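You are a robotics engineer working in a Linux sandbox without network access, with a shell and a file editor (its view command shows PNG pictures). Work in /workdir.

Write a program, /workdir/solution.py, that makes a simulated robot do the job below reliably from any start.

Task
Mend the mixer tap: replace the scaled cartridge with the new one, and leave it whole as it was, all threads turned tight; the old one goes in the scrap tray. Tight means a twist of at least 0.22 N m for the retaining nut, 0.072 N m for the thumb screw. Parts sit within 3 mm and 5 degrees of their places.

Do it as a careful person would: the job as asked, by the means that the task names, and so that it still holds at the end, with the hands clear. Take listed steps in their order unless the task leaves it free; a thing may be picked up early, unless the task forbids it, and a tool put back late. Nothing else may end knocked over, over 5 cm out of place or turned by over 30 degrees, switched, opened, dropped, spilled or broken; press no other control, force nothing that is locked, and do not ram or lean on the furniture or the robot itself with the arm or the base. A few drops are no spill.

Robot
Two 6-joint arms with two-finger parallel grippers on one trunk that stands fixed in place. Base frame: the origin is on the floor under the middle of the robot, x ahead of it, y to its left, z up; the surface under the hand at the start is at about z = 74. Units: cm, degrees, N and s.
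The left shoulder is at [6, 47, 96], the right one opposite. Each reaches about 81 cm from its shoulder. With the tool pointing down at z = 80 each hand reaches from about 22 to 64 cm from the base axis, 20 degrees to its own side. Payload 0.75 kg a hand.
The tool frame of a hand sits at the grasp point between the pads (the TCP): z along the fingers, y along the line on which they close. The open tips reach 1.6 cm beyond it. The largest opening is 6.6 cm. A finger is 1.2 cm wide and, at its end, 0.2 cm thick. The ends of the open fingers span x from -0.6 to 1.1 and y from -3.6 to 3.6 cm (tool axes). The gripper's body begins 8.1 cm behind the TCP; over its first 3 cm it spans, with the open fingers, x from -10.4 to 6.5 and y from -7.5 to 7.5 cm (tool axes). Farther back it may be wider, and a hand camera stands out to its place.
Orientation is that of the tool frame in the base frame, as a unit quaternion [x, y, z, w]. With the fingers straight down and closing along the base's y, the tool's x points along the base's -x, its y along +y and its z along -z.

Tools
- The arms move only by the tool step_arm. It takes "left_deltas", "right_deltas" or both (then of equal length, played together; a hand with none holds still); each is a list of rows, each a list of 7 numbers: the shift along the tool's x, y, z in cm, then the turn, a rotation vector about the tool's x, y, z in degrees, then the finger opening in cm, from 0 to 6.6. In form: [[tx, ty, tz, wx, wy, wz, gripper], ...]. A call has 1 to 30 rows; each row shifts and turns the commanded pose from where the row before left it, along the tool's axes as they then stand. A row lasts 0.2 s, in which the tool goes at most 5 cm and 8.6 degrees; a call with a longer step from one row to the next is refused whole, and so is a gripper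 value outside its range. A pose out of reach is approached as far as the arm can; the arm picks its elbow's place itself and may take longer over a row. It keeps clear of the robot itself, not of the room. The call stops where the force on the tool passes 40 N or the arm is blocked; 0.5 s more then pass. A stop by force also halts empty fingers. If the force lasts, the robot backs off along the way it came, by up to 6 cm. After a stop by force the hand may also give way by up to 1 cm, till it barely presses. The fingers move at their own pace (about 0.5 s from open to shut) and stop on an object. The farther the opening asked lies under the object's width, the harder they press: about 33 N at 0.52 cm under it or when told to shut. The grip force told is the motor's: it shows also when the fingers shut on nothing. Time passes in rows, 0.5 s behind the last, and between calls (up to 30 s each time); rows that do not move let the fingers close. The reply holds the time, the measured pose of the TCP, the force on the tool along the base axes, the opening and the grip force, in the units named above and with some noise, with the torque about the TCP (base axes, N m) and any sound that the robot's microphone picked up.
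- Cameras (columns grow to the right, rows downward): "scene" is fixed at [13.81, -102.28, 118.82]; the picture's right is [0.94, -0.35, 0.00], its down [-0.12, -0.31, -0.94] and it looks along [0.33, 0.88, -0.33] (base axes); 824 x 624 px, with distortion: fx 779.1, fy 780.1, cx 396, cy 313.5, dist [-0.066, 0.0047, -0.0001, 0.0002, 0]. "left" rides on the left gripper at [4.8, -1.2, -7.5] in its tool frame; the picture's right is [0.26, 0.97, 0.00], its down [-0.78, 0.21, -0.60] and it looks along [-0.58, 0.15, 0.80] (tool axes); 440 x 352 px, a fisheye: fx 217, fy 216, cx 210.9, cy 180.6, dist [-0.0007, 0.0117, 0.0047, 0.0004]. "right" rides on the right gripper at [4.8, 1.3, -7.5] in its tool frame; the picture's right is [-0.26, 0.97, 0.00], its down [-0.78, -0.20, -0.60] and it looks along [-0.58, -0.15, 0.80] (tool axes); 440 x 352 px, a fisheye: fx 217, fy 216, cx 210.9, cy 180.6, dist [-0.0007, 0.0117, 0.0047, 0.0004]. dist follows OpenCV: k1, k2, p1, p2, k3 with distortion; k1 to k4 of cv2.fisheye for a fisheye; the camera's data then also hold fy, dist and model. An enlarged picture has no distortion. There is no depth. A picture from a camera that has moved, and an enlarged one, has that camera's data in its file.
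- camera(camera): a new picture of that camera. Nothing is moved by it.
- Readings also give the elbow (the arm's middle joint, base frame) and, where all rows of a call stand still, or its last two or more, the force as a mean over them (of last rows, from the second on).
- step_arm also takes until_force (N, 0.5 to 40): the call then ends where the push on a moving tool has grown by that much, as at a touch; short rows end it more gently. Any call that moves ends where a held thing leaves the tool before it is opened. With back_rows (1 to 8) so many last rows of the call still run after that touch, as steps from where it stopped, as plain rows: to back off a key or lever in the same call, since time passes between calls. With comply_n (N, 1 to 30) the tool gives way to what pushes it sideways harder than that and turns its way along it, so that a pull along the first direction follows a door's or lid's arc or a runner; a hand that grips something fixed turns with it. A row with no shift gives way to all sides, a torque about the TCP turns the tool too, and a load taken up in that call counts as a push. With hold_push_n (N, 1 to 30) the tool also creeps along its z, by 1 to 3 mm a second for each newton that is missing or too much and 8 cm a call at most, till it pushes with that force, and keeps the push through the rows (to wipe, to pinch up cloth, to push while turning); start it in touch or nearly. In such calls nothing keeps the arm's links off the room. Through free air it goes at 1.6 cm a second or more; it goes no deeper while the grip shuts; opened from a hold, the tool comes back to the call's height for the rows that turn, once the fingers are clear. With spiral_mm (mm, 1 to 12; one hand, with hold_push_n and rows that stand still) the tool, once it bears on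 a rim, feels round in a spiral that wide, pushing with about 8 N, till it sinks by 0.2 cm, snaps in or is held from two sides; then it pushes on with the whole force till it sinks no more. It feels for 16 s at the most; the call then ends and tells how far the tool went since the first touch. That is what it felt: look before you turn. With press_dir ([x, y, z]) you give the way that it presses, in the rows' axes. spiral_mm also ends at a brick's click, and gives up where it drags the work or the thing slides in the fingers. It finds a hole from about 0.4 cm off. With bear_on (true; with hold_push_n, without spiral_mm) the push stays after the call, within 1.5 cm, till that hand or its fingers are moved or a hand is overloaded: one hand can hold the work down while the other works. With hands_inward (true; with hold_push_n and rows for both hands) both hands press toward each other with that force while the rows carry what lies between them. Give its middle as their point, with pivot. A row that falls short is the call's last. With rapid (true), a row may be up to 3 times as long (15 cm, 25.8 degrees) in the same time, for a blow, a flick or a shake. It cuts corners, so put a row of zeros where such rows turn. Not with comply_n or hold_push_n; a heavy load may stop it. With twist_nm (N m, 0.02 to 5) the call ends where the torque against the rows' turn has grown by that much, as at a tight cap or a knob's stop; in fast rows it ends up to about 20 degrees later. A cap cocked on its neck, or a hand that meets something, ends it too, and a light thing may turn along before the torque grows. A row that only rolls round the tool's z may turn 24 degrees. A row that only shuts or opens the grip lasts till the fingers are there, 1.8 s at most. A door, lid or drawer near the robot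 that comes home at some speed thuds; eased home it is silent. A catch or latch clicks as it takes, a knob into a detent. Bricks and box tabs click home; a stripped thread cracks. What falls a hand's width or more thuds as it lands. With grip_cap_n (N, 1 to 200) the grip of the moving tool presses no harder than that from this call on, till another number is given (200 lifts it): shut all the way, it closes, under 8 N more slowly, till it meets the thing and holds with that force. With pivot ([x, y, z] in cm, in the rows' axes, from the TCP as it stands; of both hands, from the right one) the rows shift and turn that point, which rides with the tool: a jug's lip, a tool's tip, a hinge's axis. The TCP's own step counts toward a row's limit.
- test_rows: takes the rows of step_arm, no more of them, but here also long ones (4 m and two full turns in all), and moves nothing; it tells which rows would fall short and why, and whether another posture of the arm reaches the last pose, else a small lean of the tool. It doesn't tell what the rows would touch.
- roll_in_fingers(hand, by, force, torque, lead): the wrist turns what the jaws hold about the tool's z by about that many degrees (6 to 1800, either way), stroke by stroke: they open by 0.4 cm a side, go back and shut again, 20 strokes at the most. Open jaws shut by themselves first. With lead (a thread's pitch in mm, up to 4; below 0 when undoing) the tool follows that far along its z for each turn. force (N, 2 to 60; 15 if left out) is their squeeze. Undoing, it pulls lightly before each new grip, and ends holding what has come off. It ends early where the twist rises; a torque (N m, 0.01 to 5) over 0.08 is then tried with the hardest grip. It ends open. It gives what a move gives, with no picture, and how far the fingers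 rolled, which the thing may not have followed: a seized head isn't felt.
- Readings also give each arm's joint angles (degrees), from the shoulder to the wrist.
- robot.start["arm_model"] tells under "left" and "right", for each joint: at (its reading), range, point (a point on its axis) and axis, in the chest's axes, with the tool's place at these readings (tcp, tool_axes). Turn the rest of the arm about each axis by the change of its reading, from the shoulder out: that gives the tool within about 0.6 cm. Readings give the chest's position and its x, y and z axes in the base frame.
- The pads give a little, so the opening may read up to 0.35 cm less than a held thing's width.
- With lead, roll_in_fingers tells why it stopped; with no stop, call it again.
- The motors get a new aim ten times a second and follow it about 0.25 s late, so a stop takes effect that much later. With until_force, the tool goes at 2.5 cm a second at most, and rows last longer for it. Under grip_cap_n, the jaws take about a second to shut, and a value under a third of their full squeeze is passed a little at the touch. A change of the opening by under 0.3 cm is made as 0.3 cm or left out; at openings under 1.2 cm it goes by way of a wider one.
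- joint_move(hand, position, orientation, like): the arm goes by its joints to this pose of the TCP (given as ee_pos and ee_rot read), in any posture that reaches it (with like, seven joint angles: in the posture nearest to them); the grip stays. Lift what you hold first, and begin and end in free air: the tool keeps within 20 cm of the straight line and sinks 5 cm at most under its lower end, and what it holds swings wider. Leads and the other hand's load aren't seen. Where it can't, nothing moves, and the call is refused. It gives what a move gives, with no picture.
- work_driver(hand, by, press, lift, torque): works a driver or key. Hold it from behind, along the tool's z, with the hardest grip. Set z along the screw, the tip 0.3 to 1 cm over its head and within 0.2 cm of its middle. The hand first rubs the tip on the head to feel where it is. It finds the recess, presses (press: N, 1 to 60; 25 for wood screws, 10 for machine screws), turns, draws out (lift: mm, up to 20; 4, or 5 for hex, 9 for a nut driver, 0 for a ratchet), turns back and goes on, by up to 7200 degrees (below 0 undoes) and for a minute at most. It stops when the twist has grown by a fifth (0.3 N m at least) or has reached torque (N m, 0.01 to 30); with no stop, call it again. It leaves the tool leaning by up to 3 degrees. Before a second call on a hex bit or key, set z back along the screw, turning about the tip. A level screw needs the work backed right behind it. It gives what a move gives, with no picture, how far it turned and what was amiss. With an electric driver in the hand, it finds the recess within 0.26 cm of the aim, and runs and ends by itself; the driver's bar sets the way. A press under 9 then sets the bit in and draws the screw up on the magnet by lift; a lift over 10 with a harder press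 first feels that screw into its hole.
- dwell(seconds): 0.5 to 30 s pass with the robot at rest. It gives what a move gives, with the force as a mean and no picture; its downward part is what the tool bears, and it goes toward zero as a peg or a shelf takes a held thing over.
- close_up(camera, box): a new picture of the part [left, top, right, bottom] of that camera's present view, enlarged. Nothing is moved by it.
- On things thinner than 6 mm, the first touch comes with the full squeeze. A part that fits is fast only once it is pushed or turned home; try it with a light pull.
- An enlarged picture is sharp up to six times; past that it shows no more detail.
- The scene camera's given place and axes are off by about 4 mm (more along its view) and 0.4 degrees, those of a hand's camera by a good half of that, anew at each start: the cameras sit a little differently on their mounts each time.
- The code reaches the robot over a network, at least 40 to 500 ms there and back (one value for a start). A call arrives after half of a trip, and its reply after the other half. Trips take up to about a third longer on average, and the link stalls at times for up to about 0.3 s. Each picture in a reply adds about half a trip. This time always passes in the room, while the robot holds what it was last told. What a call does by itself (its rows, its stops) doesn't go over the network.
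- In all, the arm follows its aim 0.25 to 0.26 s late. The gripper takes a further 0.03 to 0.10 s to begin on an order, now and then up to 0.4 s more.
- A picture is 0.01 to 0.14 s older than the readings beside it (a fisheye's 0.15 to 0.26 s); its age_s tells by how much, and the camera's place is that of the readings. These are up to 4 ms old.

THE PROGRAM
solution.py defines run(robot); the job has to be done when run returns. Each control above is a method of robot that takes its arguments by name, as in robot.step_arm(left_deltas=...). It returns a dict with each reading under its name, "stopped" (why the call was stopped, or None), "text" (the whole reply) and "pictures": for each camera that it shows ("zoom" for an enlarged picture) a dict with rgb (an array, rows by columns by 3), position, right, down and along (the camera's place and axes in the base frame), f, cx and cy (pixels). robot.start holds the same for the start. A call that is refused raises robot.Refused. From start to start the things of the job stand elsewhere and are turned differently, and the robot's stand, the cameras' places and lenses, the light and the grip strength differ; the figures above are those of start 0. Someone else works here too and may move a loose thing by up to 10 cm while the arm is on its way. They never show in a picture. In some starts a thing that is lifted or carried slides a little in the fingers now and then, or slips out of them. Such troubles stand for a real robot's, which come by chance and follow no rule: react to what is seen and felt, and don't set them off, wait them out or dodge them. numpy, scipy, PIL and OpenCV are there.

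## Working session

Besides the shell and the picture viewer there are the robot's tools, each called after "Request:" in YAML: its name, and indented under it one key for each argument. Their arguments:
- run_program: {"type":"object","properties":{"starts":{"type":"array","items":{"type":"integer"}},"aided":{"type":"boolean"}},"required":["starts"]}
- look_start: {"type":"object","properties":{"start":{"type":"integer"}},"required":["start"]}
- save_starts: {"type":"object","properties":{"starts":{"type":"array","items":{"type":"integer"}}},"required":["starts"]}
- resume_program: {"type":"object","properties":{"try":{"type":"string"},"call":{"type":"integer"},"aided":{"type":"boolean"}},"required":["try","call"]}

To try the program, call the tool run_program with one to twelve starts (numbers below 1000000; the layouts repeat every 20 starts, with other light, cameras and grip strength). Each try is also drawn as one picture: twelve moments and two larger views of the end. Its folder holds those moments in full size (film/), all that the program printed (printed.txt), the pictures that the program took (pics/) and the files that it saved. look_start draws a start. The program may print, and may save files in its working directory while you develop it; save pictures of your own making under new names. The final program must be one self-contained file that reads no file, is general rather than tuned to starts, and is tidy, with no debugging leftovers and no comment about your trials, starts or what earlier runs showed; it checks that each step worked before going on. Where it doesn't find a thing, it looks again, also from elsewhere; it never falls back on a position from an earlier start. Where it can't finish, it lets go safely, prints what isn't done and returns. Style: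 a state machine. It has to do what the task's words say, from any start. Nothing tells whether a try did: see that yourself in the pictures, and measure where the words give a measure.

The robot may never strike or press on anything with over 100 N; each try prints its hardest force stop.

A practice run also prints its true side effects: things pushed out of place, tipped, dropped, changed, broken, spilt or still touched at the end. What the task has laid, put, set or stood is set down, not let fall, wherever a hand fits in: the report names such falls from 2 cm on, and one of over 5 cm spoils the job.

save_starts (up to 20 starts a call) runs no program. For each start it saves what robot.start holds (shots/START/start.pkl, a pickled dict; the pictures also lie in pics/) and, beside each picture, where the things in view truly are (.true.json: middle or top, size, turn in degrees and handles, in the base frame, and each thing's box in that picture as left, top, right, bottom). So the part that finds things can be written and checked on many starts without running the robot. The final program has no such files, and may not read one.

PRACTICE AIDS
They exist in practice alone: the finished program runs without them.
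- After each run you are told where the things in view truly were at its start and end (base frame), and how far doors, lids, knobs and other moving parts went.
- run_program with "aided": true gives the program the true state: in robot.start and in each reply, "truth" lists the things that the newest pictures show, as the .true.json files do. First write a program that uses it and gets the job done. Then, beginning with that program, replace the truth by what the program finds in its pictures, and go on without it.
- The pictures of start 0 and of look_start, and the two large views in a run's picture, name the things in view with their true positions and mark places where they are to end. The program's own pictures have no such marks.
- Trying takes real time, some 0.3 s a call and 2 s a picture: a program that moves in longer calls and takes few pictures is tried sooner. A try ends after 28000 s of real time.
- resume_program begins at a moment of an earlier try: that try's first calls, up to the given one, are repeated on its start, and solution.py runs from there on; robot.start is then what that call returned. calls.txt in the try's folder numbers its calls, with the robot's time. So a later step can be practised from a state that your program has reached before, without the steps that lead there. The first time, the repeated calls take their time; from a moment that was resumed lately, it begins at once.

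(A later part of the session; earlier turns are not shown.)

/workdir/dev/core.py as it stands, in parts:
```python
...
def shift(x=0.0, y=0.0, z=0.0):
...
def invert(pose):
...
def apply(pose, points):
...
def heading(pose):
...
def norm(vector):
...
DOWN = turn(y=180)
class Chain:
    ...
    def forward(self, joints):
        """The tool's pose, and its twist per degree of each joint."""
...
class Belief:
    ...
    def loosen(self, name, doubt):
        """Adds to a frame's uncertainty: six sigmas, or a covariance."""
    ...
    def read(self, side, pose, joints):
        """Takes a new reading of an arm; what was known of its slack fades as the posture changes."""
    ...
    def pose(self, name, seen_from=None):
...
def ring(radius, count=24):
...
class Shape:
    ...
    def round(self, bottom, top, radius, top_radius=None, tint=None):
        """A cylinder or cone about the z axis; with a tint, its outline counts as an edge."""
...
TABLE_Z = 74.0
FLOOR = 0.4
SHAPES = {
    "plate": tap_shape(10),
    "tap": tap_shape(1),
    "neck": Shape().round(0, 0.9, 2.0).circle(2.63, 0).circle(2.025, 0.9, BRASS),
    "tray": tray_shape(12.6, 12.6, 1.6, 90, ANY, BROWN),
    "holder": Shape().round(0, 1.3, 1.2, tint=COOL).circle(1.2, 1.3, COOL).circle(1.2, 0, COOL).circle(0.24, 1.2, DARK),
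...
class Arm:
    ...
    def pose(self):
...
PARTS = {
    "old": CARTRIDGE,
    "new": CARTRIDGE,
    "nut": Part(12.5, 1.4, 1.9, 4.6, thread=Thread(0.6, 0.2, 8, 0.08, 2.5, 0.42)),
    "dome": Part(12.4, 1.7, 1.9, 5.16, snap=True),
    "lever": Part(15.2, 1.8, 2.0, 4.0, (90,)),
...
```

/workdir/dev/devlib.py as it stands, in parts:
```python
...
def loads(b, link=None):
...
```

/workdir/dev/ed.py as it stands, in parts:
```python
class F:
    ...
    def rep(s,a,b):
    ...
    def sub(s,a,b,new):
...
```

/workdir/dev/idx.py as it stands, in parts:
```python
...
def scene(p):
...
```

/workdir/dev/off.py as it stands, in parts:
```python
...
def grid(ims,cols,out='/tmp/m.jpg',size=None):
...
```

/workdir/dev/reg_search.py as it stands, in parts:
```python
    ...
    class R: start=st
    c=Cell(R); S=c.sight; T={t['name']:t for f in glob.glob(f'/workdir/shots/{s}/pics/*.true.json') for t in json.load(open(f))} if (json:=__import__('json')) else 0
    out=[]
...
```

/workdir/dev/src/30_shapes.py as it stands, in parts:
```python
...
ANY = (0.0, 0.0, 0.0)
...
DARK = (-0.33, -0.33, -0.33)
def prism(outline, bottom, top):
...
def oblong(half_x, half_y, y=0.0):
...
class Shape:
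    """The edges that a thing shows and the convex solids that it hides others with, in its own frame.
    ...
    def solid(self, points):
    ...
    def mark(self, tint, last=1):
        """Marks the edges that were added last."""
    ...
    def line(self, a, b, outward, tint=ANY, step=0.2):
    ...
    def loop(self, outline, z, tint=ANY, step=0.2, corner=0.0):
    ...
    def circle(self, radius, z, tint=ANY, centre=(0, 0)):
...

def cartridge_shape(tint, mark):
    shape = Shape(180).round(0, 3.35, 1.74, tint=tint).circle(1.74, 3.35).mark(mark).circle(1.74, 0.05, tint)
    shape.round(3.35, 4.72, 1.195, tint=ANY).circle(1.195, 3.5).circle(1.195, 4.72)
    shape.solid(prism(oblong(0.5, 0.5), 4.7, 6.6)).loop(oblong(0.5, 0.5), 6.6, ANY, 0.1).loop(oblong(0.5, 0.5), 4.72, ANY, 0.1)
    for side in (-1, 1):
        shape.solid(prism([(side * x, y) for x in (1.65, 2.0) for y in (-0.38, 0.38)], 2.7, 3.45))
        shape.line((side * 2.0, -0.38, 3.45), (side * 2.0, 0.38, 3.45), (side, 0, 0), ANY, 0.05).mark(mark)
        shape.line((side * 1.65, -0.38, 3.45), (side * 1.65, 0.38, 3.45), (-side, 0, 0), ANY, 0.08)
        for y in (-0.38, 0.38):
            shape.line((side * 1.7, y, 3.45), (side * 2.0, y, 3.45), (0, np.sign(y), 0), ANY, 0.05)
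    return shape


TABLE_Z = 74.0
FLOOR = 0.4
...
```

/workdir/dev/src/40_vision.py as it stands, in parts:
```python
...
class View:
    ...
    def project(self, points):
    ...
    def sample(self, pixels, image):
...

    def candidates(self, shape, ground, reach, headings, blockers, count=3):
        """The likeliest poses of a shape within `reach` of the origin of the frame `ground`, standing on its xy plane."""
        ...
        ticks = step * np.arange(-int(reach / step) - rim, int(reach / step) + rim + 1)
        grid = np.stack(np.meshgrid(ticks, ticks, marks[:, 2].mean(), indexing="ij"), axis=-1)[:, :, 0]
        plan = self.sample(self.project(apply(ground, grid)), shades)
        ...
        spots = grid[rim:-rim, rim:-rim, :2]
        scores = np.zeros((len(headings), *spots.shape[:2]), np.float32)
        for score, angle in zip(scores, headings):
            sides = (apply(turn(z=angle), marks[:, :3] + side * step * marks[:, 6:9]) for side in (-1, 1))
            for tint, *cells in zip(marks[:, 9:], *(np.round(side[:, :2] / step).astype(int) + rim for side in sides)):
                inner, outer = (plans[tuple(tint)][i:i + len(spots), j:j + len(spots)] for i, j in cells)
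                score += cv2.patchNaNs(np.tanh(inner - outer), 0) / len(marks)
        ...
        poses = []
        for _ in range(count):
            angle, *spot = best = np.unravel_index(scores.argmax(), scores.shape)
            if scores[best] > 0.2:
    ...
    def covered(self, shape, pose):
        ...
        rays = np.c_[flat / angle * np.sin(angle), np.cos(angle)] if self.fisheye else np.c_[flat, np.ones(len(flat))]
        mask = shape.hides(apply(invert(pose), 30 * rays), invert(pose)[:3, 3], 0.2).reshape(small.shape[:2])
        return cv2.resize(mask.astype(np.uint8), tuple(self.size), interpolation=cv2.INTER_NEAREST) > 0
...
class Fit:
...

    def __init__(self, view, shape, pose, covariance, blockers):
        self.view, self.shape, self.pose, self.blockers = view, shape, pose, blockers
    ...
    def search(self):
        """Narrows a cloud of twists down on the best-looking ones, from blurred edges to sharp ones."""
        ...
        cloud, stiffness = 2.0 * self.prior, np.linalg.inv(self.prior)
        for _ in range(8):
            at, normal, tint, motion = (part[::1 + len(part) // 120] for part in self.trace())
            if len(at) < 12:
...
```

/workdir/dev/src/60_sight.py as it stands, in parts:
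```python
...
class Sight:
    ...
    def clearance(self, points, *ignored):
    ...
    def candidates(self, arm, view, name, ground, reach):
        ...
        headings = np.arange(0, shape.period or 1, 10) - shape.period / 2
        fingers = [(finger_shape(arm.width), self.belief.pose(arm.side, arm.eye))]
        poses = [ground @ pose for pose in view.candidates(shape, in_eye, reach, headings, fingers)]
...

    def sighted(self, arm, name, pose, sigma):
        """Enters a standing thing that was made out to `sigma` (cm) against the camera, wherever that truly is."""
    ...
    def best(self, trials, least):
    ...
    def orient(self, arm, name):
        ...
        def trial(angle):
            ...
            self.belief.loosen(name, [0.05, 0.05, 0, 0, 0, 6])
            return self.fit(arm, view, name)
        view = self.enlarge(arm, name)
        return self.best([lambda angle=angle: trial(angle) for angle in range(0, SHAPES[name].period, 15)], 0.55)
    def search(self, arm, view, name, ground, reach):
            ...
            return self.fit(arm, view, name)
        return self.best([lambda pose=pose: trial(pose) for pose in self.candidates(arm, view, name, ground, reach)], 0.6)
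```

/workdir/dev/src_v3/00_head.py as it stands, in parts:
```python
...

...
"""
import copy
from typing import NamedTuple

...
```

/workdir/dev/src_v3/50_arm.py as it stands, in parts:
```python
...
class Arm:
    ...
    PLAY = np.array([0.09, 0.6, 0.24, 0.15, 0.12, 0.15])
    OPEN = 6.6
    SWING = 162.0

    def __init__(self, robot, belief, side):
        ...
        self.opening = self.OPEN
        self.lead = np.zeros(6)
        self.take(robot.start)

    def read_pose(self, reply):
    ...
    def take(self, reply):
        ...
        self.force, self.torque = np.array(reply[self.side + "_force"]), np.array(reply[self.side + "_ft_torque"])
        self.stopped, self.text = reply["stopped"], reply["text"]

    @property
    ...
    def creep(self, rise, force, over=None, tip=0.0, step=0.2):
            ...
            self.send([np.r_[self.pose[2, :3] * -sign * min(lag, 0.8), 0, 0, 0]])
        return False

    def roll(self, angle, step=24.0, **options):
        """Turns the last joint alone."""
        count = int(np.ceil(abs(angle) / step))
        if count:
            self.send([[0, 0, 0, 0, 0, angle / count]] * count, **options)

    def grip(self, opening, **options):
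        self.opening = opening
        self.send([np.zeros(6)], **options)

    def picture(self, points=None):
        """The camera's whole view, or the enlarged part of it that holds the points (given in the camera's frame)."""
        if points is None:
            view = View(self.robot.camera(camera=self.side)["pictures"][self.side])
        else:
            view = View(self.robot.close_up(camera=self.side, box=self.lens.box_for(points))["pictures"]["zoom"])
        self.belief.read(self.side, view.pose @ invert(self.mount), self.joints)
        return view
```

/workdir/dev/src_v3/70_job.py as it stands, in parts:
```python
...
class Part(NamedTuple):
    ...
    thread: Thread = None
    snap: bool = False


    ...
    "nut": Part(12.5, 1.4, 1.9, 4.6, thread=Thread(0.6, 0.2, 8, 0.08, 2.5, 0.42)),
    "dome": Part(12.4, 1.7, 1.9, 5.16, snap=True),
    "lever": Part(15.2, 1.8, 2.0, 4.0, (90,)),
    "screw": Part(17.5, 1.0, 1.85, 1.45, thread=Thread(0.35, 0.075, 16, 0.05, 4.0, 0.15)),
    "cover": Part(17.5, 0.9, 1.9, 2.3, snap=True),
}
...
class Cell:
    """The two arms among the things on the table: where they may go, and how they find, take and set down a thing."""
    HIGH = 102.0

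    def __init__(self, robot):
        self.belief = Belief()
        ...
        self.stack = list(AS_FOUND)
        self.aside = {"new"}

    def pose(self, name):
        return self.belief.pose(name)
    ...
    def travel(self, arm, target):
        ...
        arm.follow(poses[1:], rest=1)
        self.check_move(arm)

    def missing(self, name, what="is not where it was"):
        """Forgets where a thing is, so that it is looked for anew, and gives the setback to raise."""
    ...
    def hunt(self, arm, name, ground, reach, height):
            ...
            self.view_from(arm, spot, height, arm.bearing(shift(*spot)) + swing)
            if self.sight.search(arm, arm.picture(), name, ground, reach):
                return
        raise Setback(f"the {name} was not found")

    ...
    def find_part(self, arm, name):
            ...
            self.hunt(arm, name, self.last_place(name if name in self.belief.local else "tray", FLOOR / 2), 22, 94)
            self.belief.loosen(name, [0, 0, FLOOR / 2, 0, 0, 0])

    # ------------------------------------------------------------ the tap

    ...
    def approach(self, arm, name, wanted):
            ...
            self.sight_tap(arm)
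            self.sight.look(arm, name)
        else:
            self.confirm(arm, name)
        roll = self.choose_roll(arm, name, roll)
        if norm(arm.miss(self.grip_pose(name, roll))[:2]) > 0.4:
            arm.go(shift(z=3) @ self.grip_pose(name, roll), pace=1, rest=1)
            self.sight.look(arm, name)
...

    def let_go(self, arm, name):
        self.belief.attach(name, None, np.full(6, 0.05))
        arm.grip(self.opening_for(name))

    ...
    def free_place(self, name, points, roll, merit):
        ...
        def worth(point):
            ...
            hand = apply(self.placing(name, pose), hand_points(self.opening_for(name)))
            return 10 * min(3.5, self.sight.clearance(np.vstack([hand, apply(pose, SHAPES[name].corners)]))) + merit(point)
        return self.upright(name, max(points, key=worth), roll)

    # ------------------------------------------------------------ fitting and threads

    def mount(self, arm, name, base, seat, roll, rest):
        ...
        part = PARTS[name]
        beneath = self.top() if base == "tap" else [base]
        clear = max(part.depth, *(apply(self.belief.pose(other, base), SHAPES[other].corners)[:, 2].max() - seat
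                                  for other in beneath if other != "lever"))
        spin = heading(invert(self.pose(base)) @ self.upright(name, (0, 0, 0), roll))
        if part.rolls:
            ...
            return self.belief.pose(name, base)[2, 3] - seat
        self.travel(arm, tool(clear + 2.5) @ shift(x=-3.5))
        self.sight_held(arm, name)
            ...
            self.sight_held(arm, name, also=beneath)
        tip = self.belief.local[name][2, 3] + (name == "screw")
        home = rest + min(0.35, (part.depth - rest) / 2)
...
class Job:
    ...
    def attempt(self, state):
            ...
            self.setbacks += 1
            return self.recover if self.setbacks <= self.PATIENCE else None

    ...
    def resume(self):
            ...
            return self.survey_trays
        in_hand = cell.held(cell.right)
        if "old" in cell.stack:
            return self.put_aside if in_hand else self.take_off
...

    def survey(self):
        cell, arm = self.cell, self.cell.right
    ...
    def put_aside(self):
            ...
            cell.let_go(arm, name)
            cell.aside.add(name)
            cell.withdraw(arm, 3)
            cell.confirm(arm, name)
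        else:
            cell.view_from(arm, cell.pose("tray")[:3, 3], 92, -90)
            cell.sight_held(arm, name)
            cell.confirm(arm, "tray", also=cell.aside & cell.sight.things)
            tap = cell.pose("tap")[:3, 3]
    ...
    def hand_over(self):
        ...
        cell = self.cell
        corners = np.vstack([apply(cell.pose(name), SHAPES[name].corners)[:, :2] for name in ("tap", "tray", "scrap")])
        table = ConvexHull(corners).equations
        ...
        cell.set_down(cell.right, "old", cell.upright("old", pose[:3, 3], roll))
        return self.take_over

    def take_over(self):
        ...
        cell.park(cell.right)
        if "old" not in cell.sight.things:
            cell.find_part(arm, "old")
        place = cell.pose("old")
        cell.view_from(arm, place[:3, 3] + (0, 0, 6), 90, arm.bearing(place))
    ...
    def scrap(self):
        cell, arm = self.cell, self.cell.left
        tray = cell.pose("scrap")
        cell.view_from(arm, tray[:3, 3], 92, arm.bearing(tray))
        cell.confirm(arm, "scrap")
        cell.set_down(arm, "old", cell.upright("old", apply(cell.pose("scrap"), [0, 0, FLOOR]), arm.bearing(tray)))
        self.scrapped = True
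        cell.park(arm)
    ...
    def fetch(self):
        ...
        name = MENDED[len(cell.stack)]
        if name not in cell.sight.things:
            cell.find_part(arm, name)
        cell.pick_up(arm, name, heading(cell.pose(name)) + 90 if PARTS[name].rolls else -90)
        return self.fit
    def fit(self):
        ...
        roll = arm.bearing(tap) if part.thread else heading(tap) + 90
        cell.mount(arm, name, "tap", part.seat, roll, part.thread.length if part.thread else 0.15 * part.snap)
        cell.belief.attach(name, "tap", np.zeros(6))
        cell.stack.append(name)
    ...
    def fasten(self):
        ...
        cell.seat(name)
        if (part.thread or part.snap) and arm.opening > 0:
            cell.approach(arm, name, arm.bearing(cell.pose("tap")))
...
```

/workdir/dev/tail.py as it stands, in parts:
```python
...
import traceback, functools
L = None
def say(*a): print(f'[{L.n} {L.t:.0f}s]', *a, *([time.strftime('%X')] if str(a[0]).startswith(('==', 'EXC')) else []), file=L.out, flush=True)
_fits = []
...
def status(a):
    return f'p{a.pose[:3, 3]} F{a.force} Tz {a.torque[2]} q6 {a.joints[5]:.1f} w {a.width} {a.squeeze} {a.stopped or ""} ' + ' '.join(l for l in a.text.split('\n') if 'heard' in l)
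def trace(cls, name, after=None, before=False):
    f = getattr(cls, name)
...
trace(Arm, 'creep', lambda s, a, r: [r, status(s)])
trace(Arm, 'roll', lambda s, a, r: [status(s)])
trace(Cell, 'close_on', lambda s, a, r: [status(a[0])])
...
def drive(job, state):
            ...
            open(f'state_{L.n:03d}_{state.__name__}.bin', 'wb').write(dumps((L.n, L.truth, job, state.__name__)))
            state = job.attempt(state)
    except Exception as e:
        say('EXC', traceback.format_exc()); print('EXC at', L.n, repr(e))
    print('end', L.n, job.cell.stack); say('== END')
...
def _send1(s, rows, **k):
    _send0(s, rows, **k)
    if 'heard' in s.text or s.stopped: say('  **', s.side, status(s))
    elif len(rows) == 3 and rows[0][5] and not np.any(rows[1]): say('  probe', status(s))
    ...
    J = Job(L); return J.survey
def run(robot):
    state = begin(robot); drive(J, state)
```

View /tmp/m.jpg

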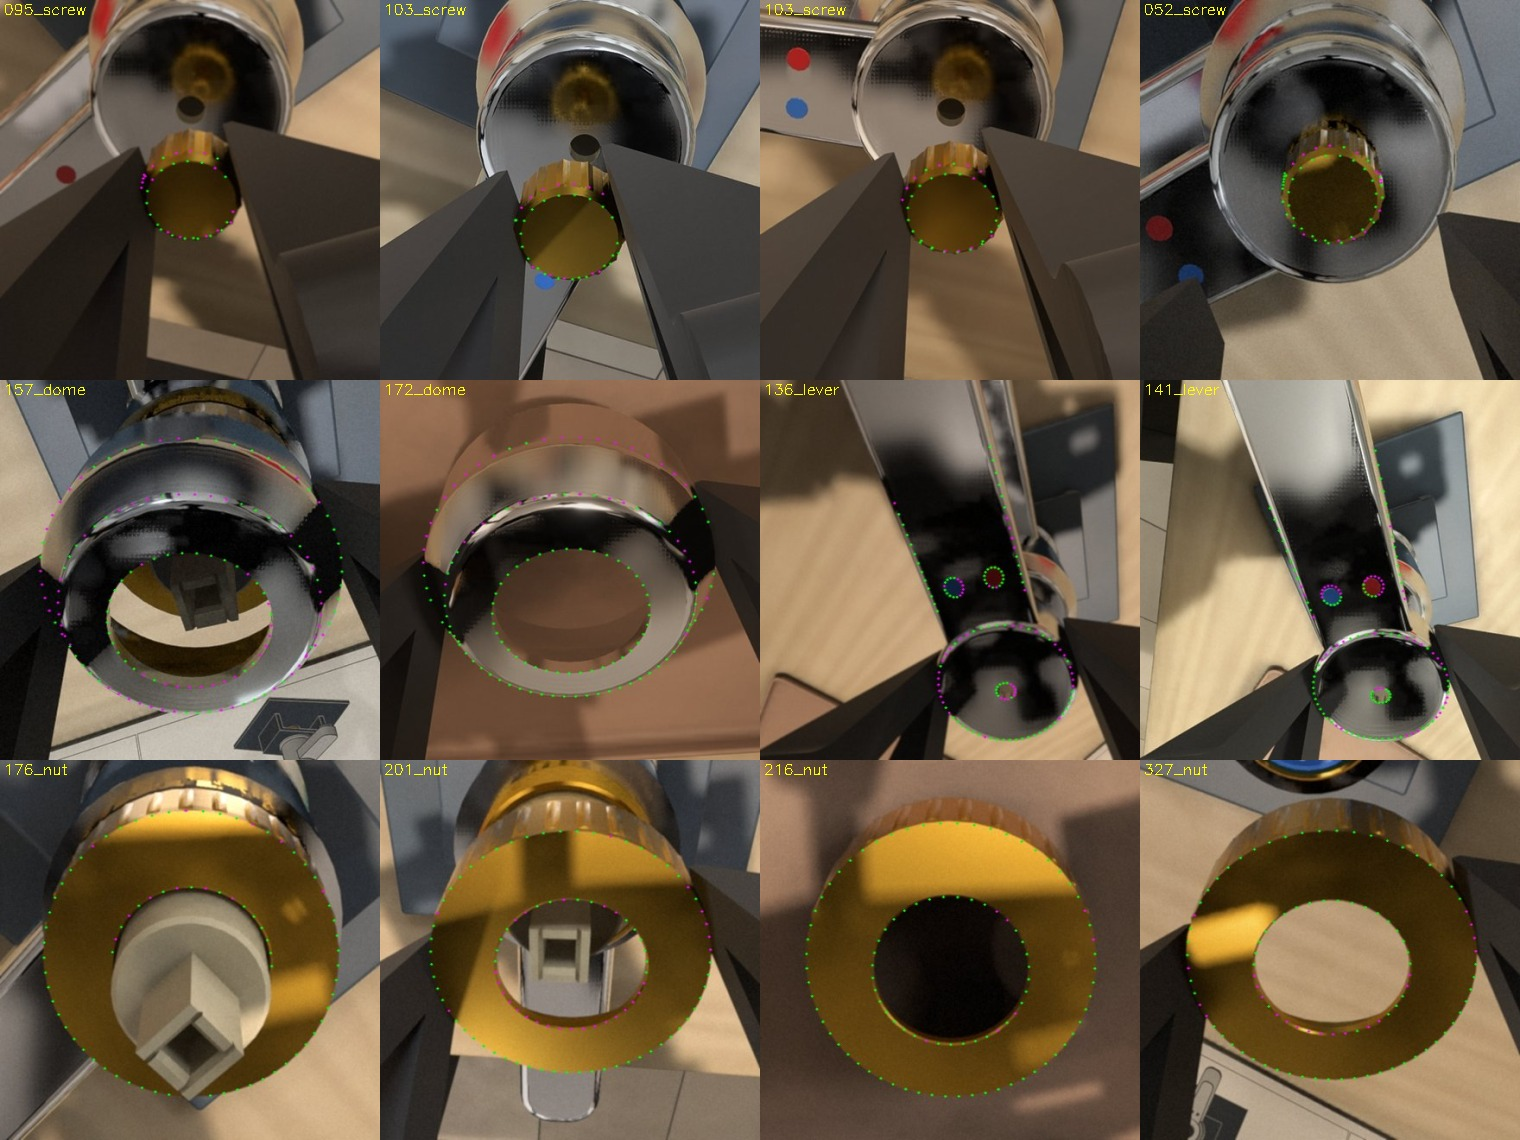

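```bash
cd /workdir/dev; python3 mont.py /tmp/m.jpg 4 330 ../runs/019_start1/{253,258,286}_*.jpg ../runs/019_start6/254_*.jpg $(ls ../runs/019_start14/*_old.jpg | tail -12 | sed -n '1p;4p;7p;10p')
```

```text
(no output)
```

View /tmp/m.jpg

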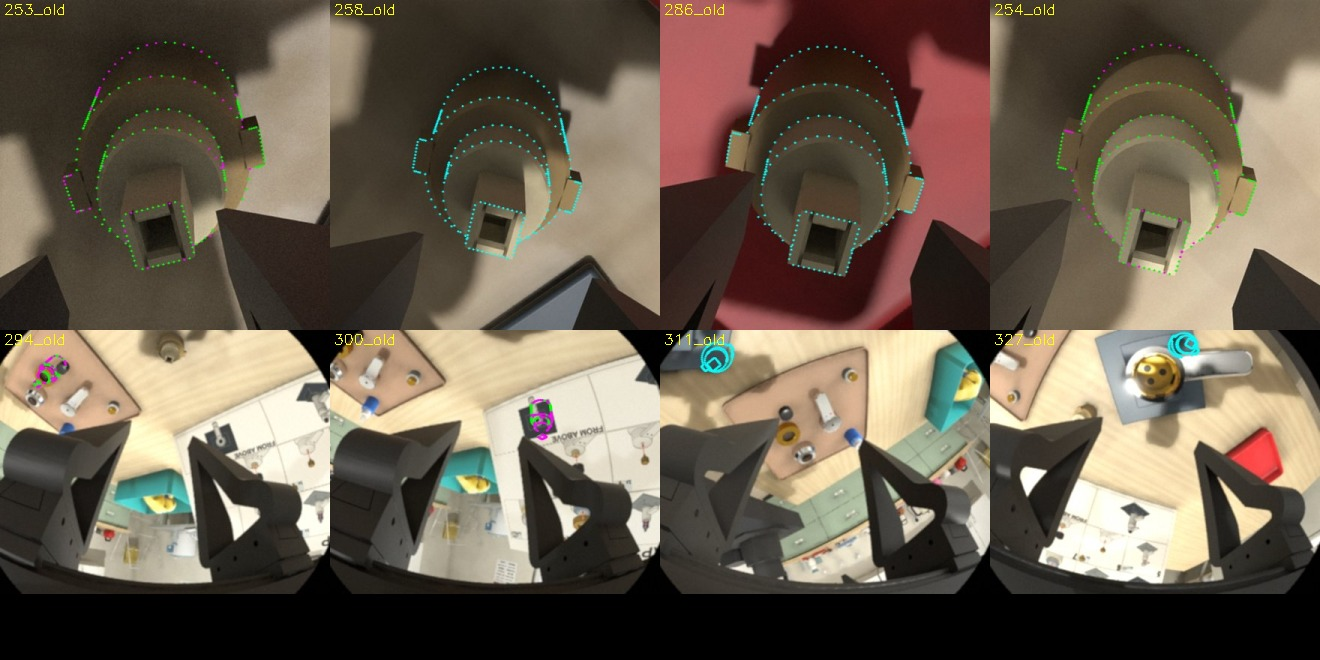

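```bash
cd /workdir; python3 - <<'E'
exec(open('/workdir/dev/off.py').read())
for s in (1,7,8,11):
    out=[];last=None
    for f in sorted(glob.glob(f'runs/019_start{s}/*.pkl'),key=lambda f:int(os.path.basename(f)[:-4])):
        n=int(os.path.basename(f)[:-4])
        if n<300: continue
        d=loads(open(f,'rb').read()); T=d['truth']; b=d['belief']
        r=(T['mixer body']['yaw'],T['new cartridge']['yaw'],T['mixer lever']['yaw'],T['mixer lever']['tilt'],round(heading(b.pose('new','tap'))),round(heading(b.pose('lever','tap'))))
        if r!=last and T['new cartridge']['centre'][2]>85: out.append((n,*r))
        last=r
    print(s,out)
E
```

```text
1 [(302, -102.0, -103.0, 180.0, 0, 0, -77), (336, -102.0, -103.0, 180.0, 0, -1, -77), (407, -103.0, -103.0, 180.0, 0, -1, -77), (474, -102.0, -103.0, 180.0, 0, -1, -77), (521, -102.0, -103.0, -103.0, 1, -1, -1), (522, -102.0, -103.0, -103.0, 1, -1, 0), (550, -102.0, -103.0, -105.0, 0, -1, 0), (552, -102.0, -103.0, -105.0, 0, -1, -3)]
7 [(335, -153.0, -154.0, 179.0, 0, 0, -27), (364, -153.0, -155.0, 179.0, 0, 0, -27), (366, -153.0, -155.0, 179.0, 0, -1, -27), (642, -153.0, -155.0, 179.0, 1, -1, -26), (644, -153.0, -155.0, -155.0, 2, -1, -2), (646, -153.0, -155.0, -155.0, 2, -1, -1), (648, -153.0, -155.0, -155.0, 1, -1, -2), (691, -153.0, -155.0, -155.0, 0, -1, 0), (693, -153.0, -155.0, -155.0, 0, -1, -1)]
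8 [(303, -124.0, -125.0, 179.0, 0, 0, -55), (335, -124.0, -125.0, 179.0, 0, -1, -55), (555, -124.0, -125.0, 179.0, 0, -1, -56), (563, -124.0, -125.0, 178.0, 0, -1, -56), (565, -124.0, -125.0, -125.0, 2, -1, -1), (569, -124.0, -125.0, -126.0, 1, -1, -1), (628, -124.0, -125.0, -125.0, 3, -1, 0), (630, -124.0, -125.0, -125.0, 3, -1, -1)]
11 [(311, -87.0, -88.0, -177.0, 0, 0, -89), (313, -87.0, -88.0, -177.0, 0, -1, -89), (402, -88.0, -88.0, -177.0, 0, -1, -89), (421, -87.0, -88.0, -177.0, 0, -1, -89), (473, -87.0, -88.0, -176.0, 0, -1, -89), (475, -87.0, -88.0, -88.0, 1, -1, 0), (479, -87.0, -88.0, -89.0, 1, -1, -1), (502, -87.0, -88.0, -88.0, 3, -1, 0), (504, -87.0, -88.0, -88.0, 3, -1, -1)]
```

```bash
cd /workdir/dev; python3 - <<'E'
from ed import F
with F('src/30_shapes.py') as f:
    f.sub('def cartridge_shape','TABLE_Z = 74.0','''def cartridge_shape(tint, mark):
    shape = Shape(180).round(0, 3.35, 1.74, tint=tint).circle(1.74, 3.35).mark(mark).circle(1.74, 0.05, tint)
    shape.round(3.35, 4.72, 1.195, tint=ANY).circle(1.195, 3.5).circle(1.195, 4.72).circle(0.3, 6.5, DARK).mark(DARK)
    shape.solid(prism(oblong(0.5, 0.5), 4.7, 6.5)).loop(oblong(0.5, 0.5), 6.6, ANY, 0.1).loop(oblong(0.5, 0.5), 4.72, ANY, 0.1)
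    for side in (-1, 1):
        shape.solid(prism([(side * x, y) for x in (1.65, 2.0) for y in (-0.38, 0.38)], 2.7, 3.45))
        shape.line((side * 2.0, -0.38, 3.45), (side * 2.0, 0.38, 3.45), (side, 0, 0), ANY, 0.05)
        shape.line((side * 1.65, -0.38, 3.45), (side * 1.65, 0.38, 3.45), (-side, 0, 0), ANY, 0.08)
        for y in (-0.38, 0.38):
            shape.line((side * 1.7, y, 3.45), (side * 2.0, y, 3.45), (0, np.sign(y), 0), ANY, 0.05)
    return shape


''')
    f.rep('''.circle(0.3, 6.5, DARK).mark(DARK)
    shape.solid(prism(oblong(0.5, 0.5), 4.7, 6.5))''','''.loop(oblong(0.27, 0.27), 6.55, DARK, 0.1).mark(DARK, 4)
    shape.solid(prism(oblong(0.5, 0.5), 4.7, 6.55))''')
with F('src/40_vision.py') as f:
    f.rep('blockers, count=3):','blockers):')
    f.rep('for _ in range(count):\n            angle, *spot','for _ in range(8):\n            angle, *spot')
    f.sub('        grid = np.stack(np.meshgrid(ticks','        scores = np.zeros','''        grid = np.stack(np.meshgrid(ticks, ticks, 0.0, indexing="ij"), axis=-1)[:, :, 0]
        keys = [(round(mark[2] * 2) / 2, *mark[9:]) for mark in marks]
        plans = {key: self.sample(self.project(apply(ground @ shift(z=key[0]), grid)), shades) @ np.float32(key[1:]) / 0.2
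                 for key in set(keys)}
        spots = grid[rim:-rim, rim:-rim, :2]
''')
    f.rep('for tint, *cells in zip(marks[:, 9:], ','for key, *cells in zip(keys, ')
    f.rep('plans[tuple(tint)]','plans[key]')
    f.rep('30 * rays','100 * rays')
with F('src/60_sight.py') as f:
    f.sub('        fingers = [(finger_shape','    def sighted','''        poses = [ground @ pose for pose in view.candidates(shape, in_eye, reach, headings, self.blockers(arm, name))]
        return [pose for pose in poses if name not in PARTS or self.clearance(apply(pose, [[0, 0, 0.8]]), name) > 0.3][:4]

''')
    f.rep('ground, reach)], 0.6)','ground, reach)], 0.55)')
E
python3 build.py tail.py; sed -i "s/T={t\['name'\]:t for f in glob.glob(f'\/workdir\/shots\/{s}\/pics\/\*.true.json') for t in json.load(open(f))} if (json:=__import__('json')) else 0/import json; T={t['name']:t for f in glob.glob(f'\/workdir\/shots\/{s}\/pics\/*.true.json') for t in json.load(open(f))['things']}/" reg_search.py
cat > /tmp/c.py <<'E'
exec(open('/workdir/dev/idx.py').read())
for s in (10,13,14):
  for f in sorted(glob.glob(f'/workdir/runs/019_start{s}/*_old.jpg')):
    p=f.split('runs/')[1][:-8]+'.pkl'; d,S,a=scene(p); b=S.belief
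    if not d['view'].fisheye: continue
    t=d['truth']['scaled cartridge']; off=b.pose('tap')[:2,3]-np.array(dict([(10,(36.8,-5.1)),(13,(38.2,-1.8)),(14,(34.8,.8))])[s])
    px=d['view'].project(apply(invert(b.pose(a.eye)),[[*(t['centre'][:2]+off),77]]))[0]
    S.things-={'old'}; log=[]; f0=S.fit
    S.fit=lambda *x: (log.append(f0(*x,0.0)),log[-1])[1]
    ok=S.search(a,d['view'],'old',shift(*(t['centre'][:2]+np.array([3,4])),74.1),15)
    print(p,px.round(),t['tilt'],'%.1f'%norm(b.pose('old')[:2,3]-off-t['centre'][:2]) if ok else 'NO',np.round(log,2),flush=True)
E
(OMP_NUM_THREADS=1 python3 reg_search.py a > /tmp/ra.txt 2>&1 &  OMP_NUM_THREADS=1 python3 reg_search.py b > /tmp/rb.txt 2>&1;  OMP_NUM_THREADS=1 python3 /tmp/c.py > /tmp/rc.txt 2>&1; wait); cat /tmp/ra.txt /tmp/rb.txt /tmp/rc.txt
```

```text
0 plate 1.8 tray 2.8 scrap 2.7 5
1 plate 4.8 tray True scrap 0.9 9
2 plate 1.4 tray True scrap 2.1 14
3 plate 1.7 tray 0.6 scrap 2.7 16
4 plate 1.9 tray 1.6 scrap 1.0 20
5 plate 0.5 tray 1.1 scrap 1.9 25
6 plate 2.5 tray True scrap 2.2 29
7 plate 0.4 tray 1.4 scrap 0.4 36
8 plate 2.1 tray 2.0 scrap 0.7 41
9 plate 3.1 tray 3.6 scrap 4.8 47
10 plate 0.7 tray 2.0 scrap 1.5 53
11 plate 1.9 tray 1.1 scrap 1.9 60
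12 plate 1.3 tray 0.8 scrap 0.9 65
13 plate 0.7 tray 0.1 scrap 2.2 70
14 plate 0.3 tray 0.8 scrap 1.4 75
15 plate 2.2 tray True scrap 1.6 79
16 plate 2.2 tray True scrap 1.7 84
17 plate 1.1 tray 2.9 scrap 2.1 88
18 plate 1.4 tray 1.7 scrap 1.2 92
19 plate 0.6 tray 2.0 scrap 1.6 98
019_start1/022.pkl new 1.0 [0.68 0.73 0.6  0.59]
019_start10/022.pkl new 0.2 [0.65 0.67 0.75 0.66]
019_start11/022.pkl new 0.3 [0.57 0.67 0.57 0.71]
019_start13/022.pkl new 0.4 [0.6  0.73 0.6  0.72]
019_start14/022.pkl new 0.4 [0.62 0.59 0.58 0.7 ]
019_start2/022.pkl new 0.1 [0.61 0.71 0.57 0.63]
019_start3/022.pkl new 0.1 [0.61 0.76 0.59 0.64]
019_start3/301.pkl new 0.2 [0.69 0.28 0.69 0.19] nut 0.1 [1.   0.29 0.24 0.27] dome 0.1 [0.72 0.28 0.13 0.13] lever 0.1 [0.77 0.32 0.11 0.13] cover 0.1 [0.74 0.72]
019_start5/022.pkl new 0.3 [0.67 0.63 0.62 0.73]
019_start6/022.pkl new 0.1 [0.67 0.6  0.75 0.75]
019_start6/291.pkl new 0.2 [0.56 0.33 0.51 0.39] nut 0.1 [0.98 0.35 0.34 0.35] dome 0.2 [0.84 0.43 0.13 0.14] lever 0.1 [0.83 0.34 0.24 0.14] cover 0.1 [0.71]
019_start6/338.pkl nut 0.1 [1.   0.33 1.   1.  ] dome 0.2 [0.87 0.37 0.14 0.13] lever 0.1 [0.87 0.25 0.21 0.17] cover 0.1 [0.72]
019_start6/340.pkl nut 0.1 [1. 1. 1. 1.] dome 0.2 [0.86 0.31] lever NO [0.46 0.27 0.21] cover 0.1 [0.76 0.39 0.35]
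019_start6/342.pkl nut 0.1 [1.   0.29 1.   1.  ] dome 0.2 [0.88 0.38 0.13 0.14] lever 0.1 [0.75 0.26 0.28 0.22] cover 0.2 [0.81 0.79 0.77]
019_start6/359.pkl nut 0.1 [0.99 0.36 0.99 0.99] dome 0.3 [0.86 0.28 0.13 0.15] lever 0.2 [0.87 0.24 0.22 0.16] cover 0.0 [0.68]
019_start7/022.pkl new 0.0 [0.63 0.62 0.86 0.82]
019_start8/022.pkl new 0.3 [0.63 0.63 0.68 0.74]
019_start9/022.pkl new 0.2 [0.72 0.62 0.73 0.88]
019_start10/281.pkl [237.   4.] 0 0.1 [0.27 0.25 0.17 0.61]
019_start10/283.pkl [123. 108.] 0 0.2 [0.47 0.61 0.48 0.65]
019_start10/285.pkl [161. -79.] 0 NO []
019_start10/287.pkl [194. -82.] 0 NO [0.19 0.22 0.15 0.31]
019_start10/296.pkl [238.   2.] 0 NO [0.27 0.28 0.18 0.29]
019_start10/298.pkl [124. 107.] 0 0.3 [0.5  0.66 0.48 0.3 ]
019_start10/300.pkl [182. -79.] 0 NO [0.26 0.19]
019_start10/302.pkl [200. -93.] 0 NO [0.27 0.23 0.24 0.15]
019_start10/309.pkl [238.   6.] 0 0.2 [0.25 0.25 0.23 0.6 ]
019_start10/311.pkl [126. 105.] 0 0.3 [0.52 0.55 0.27 0.6 ]
019_start10/313.pkl [166. -81.] 0 NO [0.22 0.24 0.19]
019_start10/315.pkl [198. -87.] 0 NO [0.23 0.23 0.21 0.21]
019_start13/278.pkl [237.  13.] 0 3.9 [0.52 0.45 0.72 0.25]
019_start13/280.pkl [153. 126.] 0 NO [0.34 0.35 0.14 0.31]
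019_start13/282.pkl [ 97. -99.] 0 NO [0.22 0.3 ]
019_start13/284.pkl [191. -46.] 0 NO [0.27 0.25 0.23 0.24]
019_start13/291.pkl [238.   0.] 0 1.8 [0.63 0.12 0.5  0.26]
019_start13/293.pkl [144. 133.] 0 1.2 [0.2  0.27 0.15 0.85]
019_start13/295.pkl [ 93. -98.] 0 NO [0.19 0.22 0.18]
019_start13/297.pkl [193. -55.] 0 NO [0.21 0.13 0.19 0.2 ]
019_start13/307.pkl [242.   3.] 0 1.8 [0.64 0.58 0.16 0.12]
019_start13/309.pkl [148. 130.] 0 2.7 [0.53 0.17 0.11 0.58]
019_start13/311.pkl [ 103. -100.] 0 NO [0.28 0.2 ]
019_start13/313.pkl [194. -56.] 0 NO [0.1  0.28 0.34 0.29]
019_start13/324.pkl [239.   7.] 0 1.9 [0.65 0.59 0.1  0.15]
019_start13/326.pkl [140. 135.] 0 4.4 [0.14 0.67 0.25 0.13]
019_start13/328.pkl [  91. -103.] 0 NO [0.28 0.29]
019_start13/330.pkl [196. -63.] 0 NO [0.15 0.23 0.22 0.17]
019_start14/278.pkl [232.  24.] 0 0.7 [0.56 0.5  0.53 0.51]
019_start14/294.pkl [234.  36.] 0 NO [0.52 0.33 0.55 0.54]
019_start14/296.pkl [121. 119.] 0 1.8 [0.64 0.63 0.61 0.27]
019_start14/298.pkl [184. -66.] 0 NO []
019_start14/300.pkl [198. -24.] 0 NO [0.26 0.34 0.26 0.24]
019_start14/307.pkl [237.  32.] 0 NO [0.54 0.32 0.25 0.19]
019_start14/309.pkl [118. 119.] 0 NO [0.39 0.43 0.37 0.19]
019_start14/311.pkl [195. -64.] 0 NO []
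019_start14/313.pkl [214. -46.] 0 NO [0.24 0.37 0.36 0.25]
019_start14/325.pkl [236.  32.] 0 NO [0.52 0.35 0.26 0.32]
019_start14/327.pkl [117. 123.] 0 NO [0.22 0.15 0.15 0.3 ]
019_start14/329.pkl [184. -67.] 0 NO []
019_start14/331.pkl [204. -28.] 0 NO [0.32 0.43 0.31 0.16]
```

```bash
cd /workdir/dev; python3 - <<'E'
from ed import F
with F('src/60_sight.py') as f:
    f.rep('''            return self.fit(arm, view, name)
        return self.best([lambda pose=pose: trial(pose) for pose in self.candidates(arm, view, name, ground, reach)], 0.55)''',
'''            return self.fit(arm, view, name, 0.5)
        return self.best([lambda pose=pose: trial(pose) for pose in self.candidates(arm, view, name, ground, reach)], 0.5)''')
with F('src/50_arm.py') as f:
    f.rep('''    OPEN = 6.6
''','''    STIFFNESS = np.array([75, 463, 396, 17, 65, 18])    # of each joint, in N cm per degree
    OPEN = 6.6
''')
    f.rep('''        self.lead = np.zeros(6)
        self.take(robot.start)''','''        self.lead = np.zeros(6)
        self.heard = ""
        self.take(robot.start)''')
    f.rep('''        self.stopped, self.text = reply["stopped"], reply["text"]
''','''        self.stopped = reply["stopped"]
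        self.heard += "".join(line for line in reply["text"].splitlines() if line.startswith("heard"))
''')
    f.rep('''    def roll(self, angle''','''    def press(self, force):
        """Bears straight down on what the fingers touch with that force, by the give of each joint, and eases off."""
        pose, jacobian = self.chain.forward(self.joints)
        give = np.degrees(jacobian[:3].T @ pose[2, :3]) * -force / self.STIFFNESS
        self.drive([self.joints + give * part for part in (0.2, 0.4, 0.6, 0.75, 0.9, 1, 1, 1, 1, 0.6, 0.3, 0)])

    def roll(self, angle''')
with F('src/70_job.py') as f:
    f.rep('''    snap: bool = False
''','''    press: float = 0     # opening of the fingertips that press it on, if it snaps on
''')
    f.rep('5.16, snap=True)','5.16, press=3.1)')
    f.rep('2.3, snap=True)','2.3, press=0.6)')
    f.rep('''    HIGH = 102.0
''','''    HIGH = 102.0
    NEAREST = 27.5    # the table reaches well nearer to the robot than this
''')
    f.rep('''            if self.sight.search(arm, arm.picture(), name, ground, reach):
                return
''','''            around = apply(invert(self.belief.pose(arm.eye)), spot + prism(ring(10, 8), 0, 3)) if name in PARTS else None
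            if self.sight.search(arm, arm.picture(around), name, ground, reach):
                return
''')
    f.rep('''            self.belief.loosen(name, [0, 0, FLOOR / 2, 0, 0, 0])
''','''            self.belief.loosen(name, [0, 0, FLOOR / 2, 0, 0, 0])
            self.aside |= {name} - {"old"}
''')
    f.rep('''            self.sight.look(arm, name)
        else:
            self.confirm(arm, name)
        roll = self.choose_roll(arm, name, roll)
        if norm(arm.miss(self.grip_pose(name, roll))[:2]) > 0.4:''','''            self.sight.look(arm, name)
        elif not (self.sight.orient if PARTS[name] is CARTRIDGE else self.sight.look)(arm, name):
            raise self.missing(name)
        roll = self.choose_roll(arm, name, roll)
        miss = arm.miss(arm.feasible(self.grip_pose(name, roll), 1.6), 1.6)
        if norm(miss[:2]) > 0.4 or abs(miss[5]) > 5:''')
    f.rep('''        self.check_move(arm)
        self.sight.look(arm, name, also=also)
''','''        self.check_move(arm)
        return self.sight.look(arm, name, also=also) or self.sight.look(arm, name)
''')
    f.rep('''            return 10 * min(3.5, self.sight.clearance(np.vstack([hand, apply(pose, SHAPES[name].corners)]))) + merit(point)
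''','''            room = self.sight.clearance(np.vstack([hand, apply(pose, SHAPES[name].corners)]))
            return 30 * min(room, 1.2) + 4 * min(room, 3.5) + merit(point)
''')
    f.sub('''        beneath = self.top() if base''','''        spin = heading''','''        beneath = self.top() if base == "tap" else [base]
        over_stem = base == "tap" and name in ("nut", "dome")
        clear = CARTRIDGE.seat + SHAPES["new"].corners[:, 2].max() - seat if over_stem else part.depth
''')
    f.sub('''        self.travel(arm, tool(clear + 2.5)''','''        tip = self.belief.local[name][2, 3] + (name''','''
        def check_held(*also):
            if not self.sight_held(arm, name, also):
                self.askew = True
                raise Setback(f"the {name} sits askew in the fingers")
        self.travel(arm, tool(clear + 2.5) @ shift(x=-3.5))
        check_held()
        self.confirm(arm, *(["tap", beneath[0]] if base == "tap" else beneath))
        self.sight.look(arm, *beneath)
        arm.go(tool(clear + 1.5), pace=1, rest=1)
        check_held()
        arm.go(tool(clear + 0.8), pace=0.5)
        if over_stem:
            arm.settle(tool(clear + 0.5), 1.6, 0.12, 4)
            arm.go(tool(part.depth + 0.8), pace=0.4, rest=1)
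            check_held(*beneath)
''')
    f.rep('''        self.aside = {"new"}
''','''        self.aside = {"new"}
        self.askew = False
''')
    f.rep('''    def let_go(self, arm, name):
''','''    def let_go(self, arm, name):
        self.askew = False
''')
    f.rep('''                break
        return False

''','''                break
        return False

    def press_home(self, arm, name):
        """Presses a part on from above with the fingertips, until it is heard to snap."""
        top = self.pose(name)[:3, 3] + (0, 0, SHAPES[name].corners[:, 2].max() + 1.6)
        touch = hand_at(top, heading(arm.pose @ DOWN)) @ shift(x=-0.35)
        arm.go(shift(z=1.2) @ touch, pace=0.8)
        arm.grip(PARTS[name].press)
        arm.settle(shift(z=0.7) @ touch, 1.6, 0.08)
        if arm.creep(-1.6, 4, touch, 1.6):
            raise Setback(f"the fingertips do not meet the {name}")
        for force in (12, 20, 26, 31):
            arm.press(force)
            if arm.heard.rfind("snap") > arm.heard.rfind("pop"):
                return
        raise Setback(f"the {name} does not snap on")

    def inspect(self, arm, name):
        """Checks, from other sides too if need be, that the last part sits in its place."""
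        for swing in (50, -50, None):
            if self.sight.look(arm, name, also=["new"] * (name in ("nut", "dome"))):
                return
            if swing:
                self.travel(arm, self.over_tap(PARTS[name].seat + PARTS[name].hold + 4.5, swing))
                self.sight.look(arm, "tap")
        self.stack.pop()
        raise self.missing(name, "is not in its place")

''')
    f.rep('''return self.recover if self.setbacks <= self.PATIENCE else None''','''return self.recover if self.setbacks <= self.PATIENCE else self.give_up''')
    f.sub('''        in_hand = cell.held(cell.right)
''','''    def survey(self)''','''        if self.lost():
            return self.retrieve
        in_hand = cell.held(cell.right)
        if "old" in cell.stack:
            return self.put_aside if in_hand else self.take_off
        if not self.scrapped:
            return self.hand_over if in_hand else self.scrap if cell.held(cell.left) else self.take_over
        if in_hand:
            return self.put_aside if cell.askew else self.fit
        return self.fasten if self.loose else self.finish if cell.stack == MENDED else self.fetch

    def lost(self):
        return [name for name in PARTS if name not in self.cell.sight.things and not (name == "old" and self.scrapped)]

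    def retrieve(self):
        cell, name = self.cell, self.lost()[0]
        arm, other = (cell.left, cell.right) if name == "old" and cell.pose(name)[1, 3] > -8 else (cell.right, cell.left)
        cell.park(other)
        cell.find_part(arm, name)
        return self.resume

''')
    f.rep('''            cell.confirm(arm, "tray", also=cell.aside & cell.sight.things)''','''            cell.confirm(arm, "tray")''')
    f.rep('''            cell.aside.add(name)
        return self.take_off
''','''            cell.aside.add(name)
        return self.resume
''')
    f.sub('''        corners = np.vstack([apply(cell.pose(name), SHAPES[name].corners)[:, :2]''','''        return self.take_over''','''        arm, roll = cell.right, cell.left.bearing(shift(35, 0))
        points = [np.array([x, y, TABLE_Z]) for x in np.arange(cell.NEAREST, 52) for y in range(-12, 12)
                  if arm.lack(hand_at((x, y, 84), 0)) < -1]
        pose = cell.free_place("old", points, roll, lambda point: -3 * max(-1, cell.left.lack(hand_at(point + (0, 0, 10), 0))))
        cell.set_down(arm, "old", pose)
''')
    f.rep('''        if "old" not in cell.sight.things:
            cell.find_part(arm, "old")
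''','')
    f.rep('''        if name not in cell.sight.things:
            cell.find_part(arm, name)
''','')
    f.rep('''        cell.mount(arm, name, "tap", part.seat, roll, part.thread.length if part.thread else 0.15 * part.snap)
''','''        arm.heard = ""
        cell.mount(arm, name, "tap", part.seat, roll, part.thread.length if part.thread else 0.15 * bool(part.press))
''')
    f.sub('''        if (part.thread or part.snap) and''','''def run(robot)''','''        if arm.opening > 0:
            cell.approach(arm, name, arm.bearing(cell.pose("tap")))
        if part.thread:
            cell.close_on(arm, name, part.thread.grip)
            cell.screw_in(arm, name)
        arm.grip(cell.opening_for(name))
        if part.press:
            cell.press_home(arm, name)
        self.loose = False
        cell.withdraw(arm, 1.5 if part.press else 3.5)
        arm.grip(cell.opening_for(name))
        cell.inspect(arm, name)
        return self.resume

    def finish(self):
        for arm in (self.cell.right, self.cell.left):
            self.cell.park(arm)

    def give_up(self):
        """Sets down what the hands hold, gets them clear, and tells what is left to do."""
        cell = self.cell
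        for arm, place in ((cell.right, "tray"), (cell.left, "scrap")):
            with contextlib.suppress(Setback):
                cell.back_off(arm)
                if cell.held(arm):
                    cell.put_in(arm, cell.held(arm), place)
            with contextlib.suppress(Setback):
                cell.park(arm)
        done = [name for name in cell.stack[:len(cell.stack) - self.loose] if "old" not in cell.stack]
        print("Not done:", *["the old cartridge is not in the scrap tray;"] * (not self.scrapped),
              "not fitted:", ", ".join(name for name in MENDED if name not in done))


''')
    f.sub('''            cell.view_from(arm, cell.pose("tray")[:3, 3], 92, -90)''','''            cell.aside.add(name)
        return self.resume''','''            cell.put_in(arm, name, "tray")
''')
    f.sub('''        tray = cell.pose("scrap")
''','''        self.scrapped = True''','''        cell.put_in(arm, "old", "scrap")
''')
    f.rep('''    # ------------------------------------------------------------ fitting and threads
''','''    def put_in(self, arm, name, tray):
        """Stands the held part on a free spot in a tray."""
        roll = -90 if tray == "tray" else arm.bearing(self.pose(tray))
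        self.view_from(arm, self.pose(tray)[:3, 3], 92, roll)
        self.sight_held(arm, name)
        self.confirm(arm, tray)
        x, y, _ = SHAPES[tray].corners.max(axis=0) - 3.5
        points = apply(self.pose(tray), [(x * i / 6, y * j / 6, FLOOR) for i in range(-6, 7) for j in range(-6, 7)])
        self.set_down(arm, name, self.free_place(name, points, roll, lambda point: -0.1 * norm(point - self.pose("tap")[:3, 3])))

    # ------------------------------------------------------------ fitting and threads
''')
with F('src/00_head.py') as f: f.rep('import copy\n','import contextlib\nimport copy\n')
with F('tail.py') as f:
    f.rep("""' '.join(l for l in a.text.split('\\n') if 'heard' in l)""","""' '.join(l for l in L.last['text'].split('\\n') if 'heard' in l)""")
    f.rep("if 'heard' in s.text or","if 'heard' in L.last['text'] or")
    f.rep("trace(Arm, 'roll'","trace(Arm, 'press', lambda s, a, r: [status(s)])\ntrace(Arm, 'roll'")
    f.rep("            state = job.attempt(state)\n","            state = job.attempt(state)\n            if L.t > LIMIT: print('dev time limit'); break\n")
    f.rep("L = None\n","L = None; LIMIT = 1500\n")
E
python3 build.py tail.py; python3 chk.py; grep -n "def free_place" -A8 src/70_job.py
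```

```text
long lines [362, 368, 392]
330:    def free_place(self, name, points, roll, merit):
331-        """Where among the points the held thing and the hand have room, and `merit` is highest."""
332-        def worth(point):
333-            pose = self.upright(name, point, roll)
334-            hand = apply(self.placing(name, pose), hand_points(self.opening_for(name)))
335-            room = self.sight.clearance(np.vstack([hand, apply(pose, SHAPES[name].corners)]))
336-            return 30 * min(room, 1.2) + 4 * min(room, 3.5) + merit(point)
337-        return self.upright(name, max(points, key=worth), roll)
338-
```

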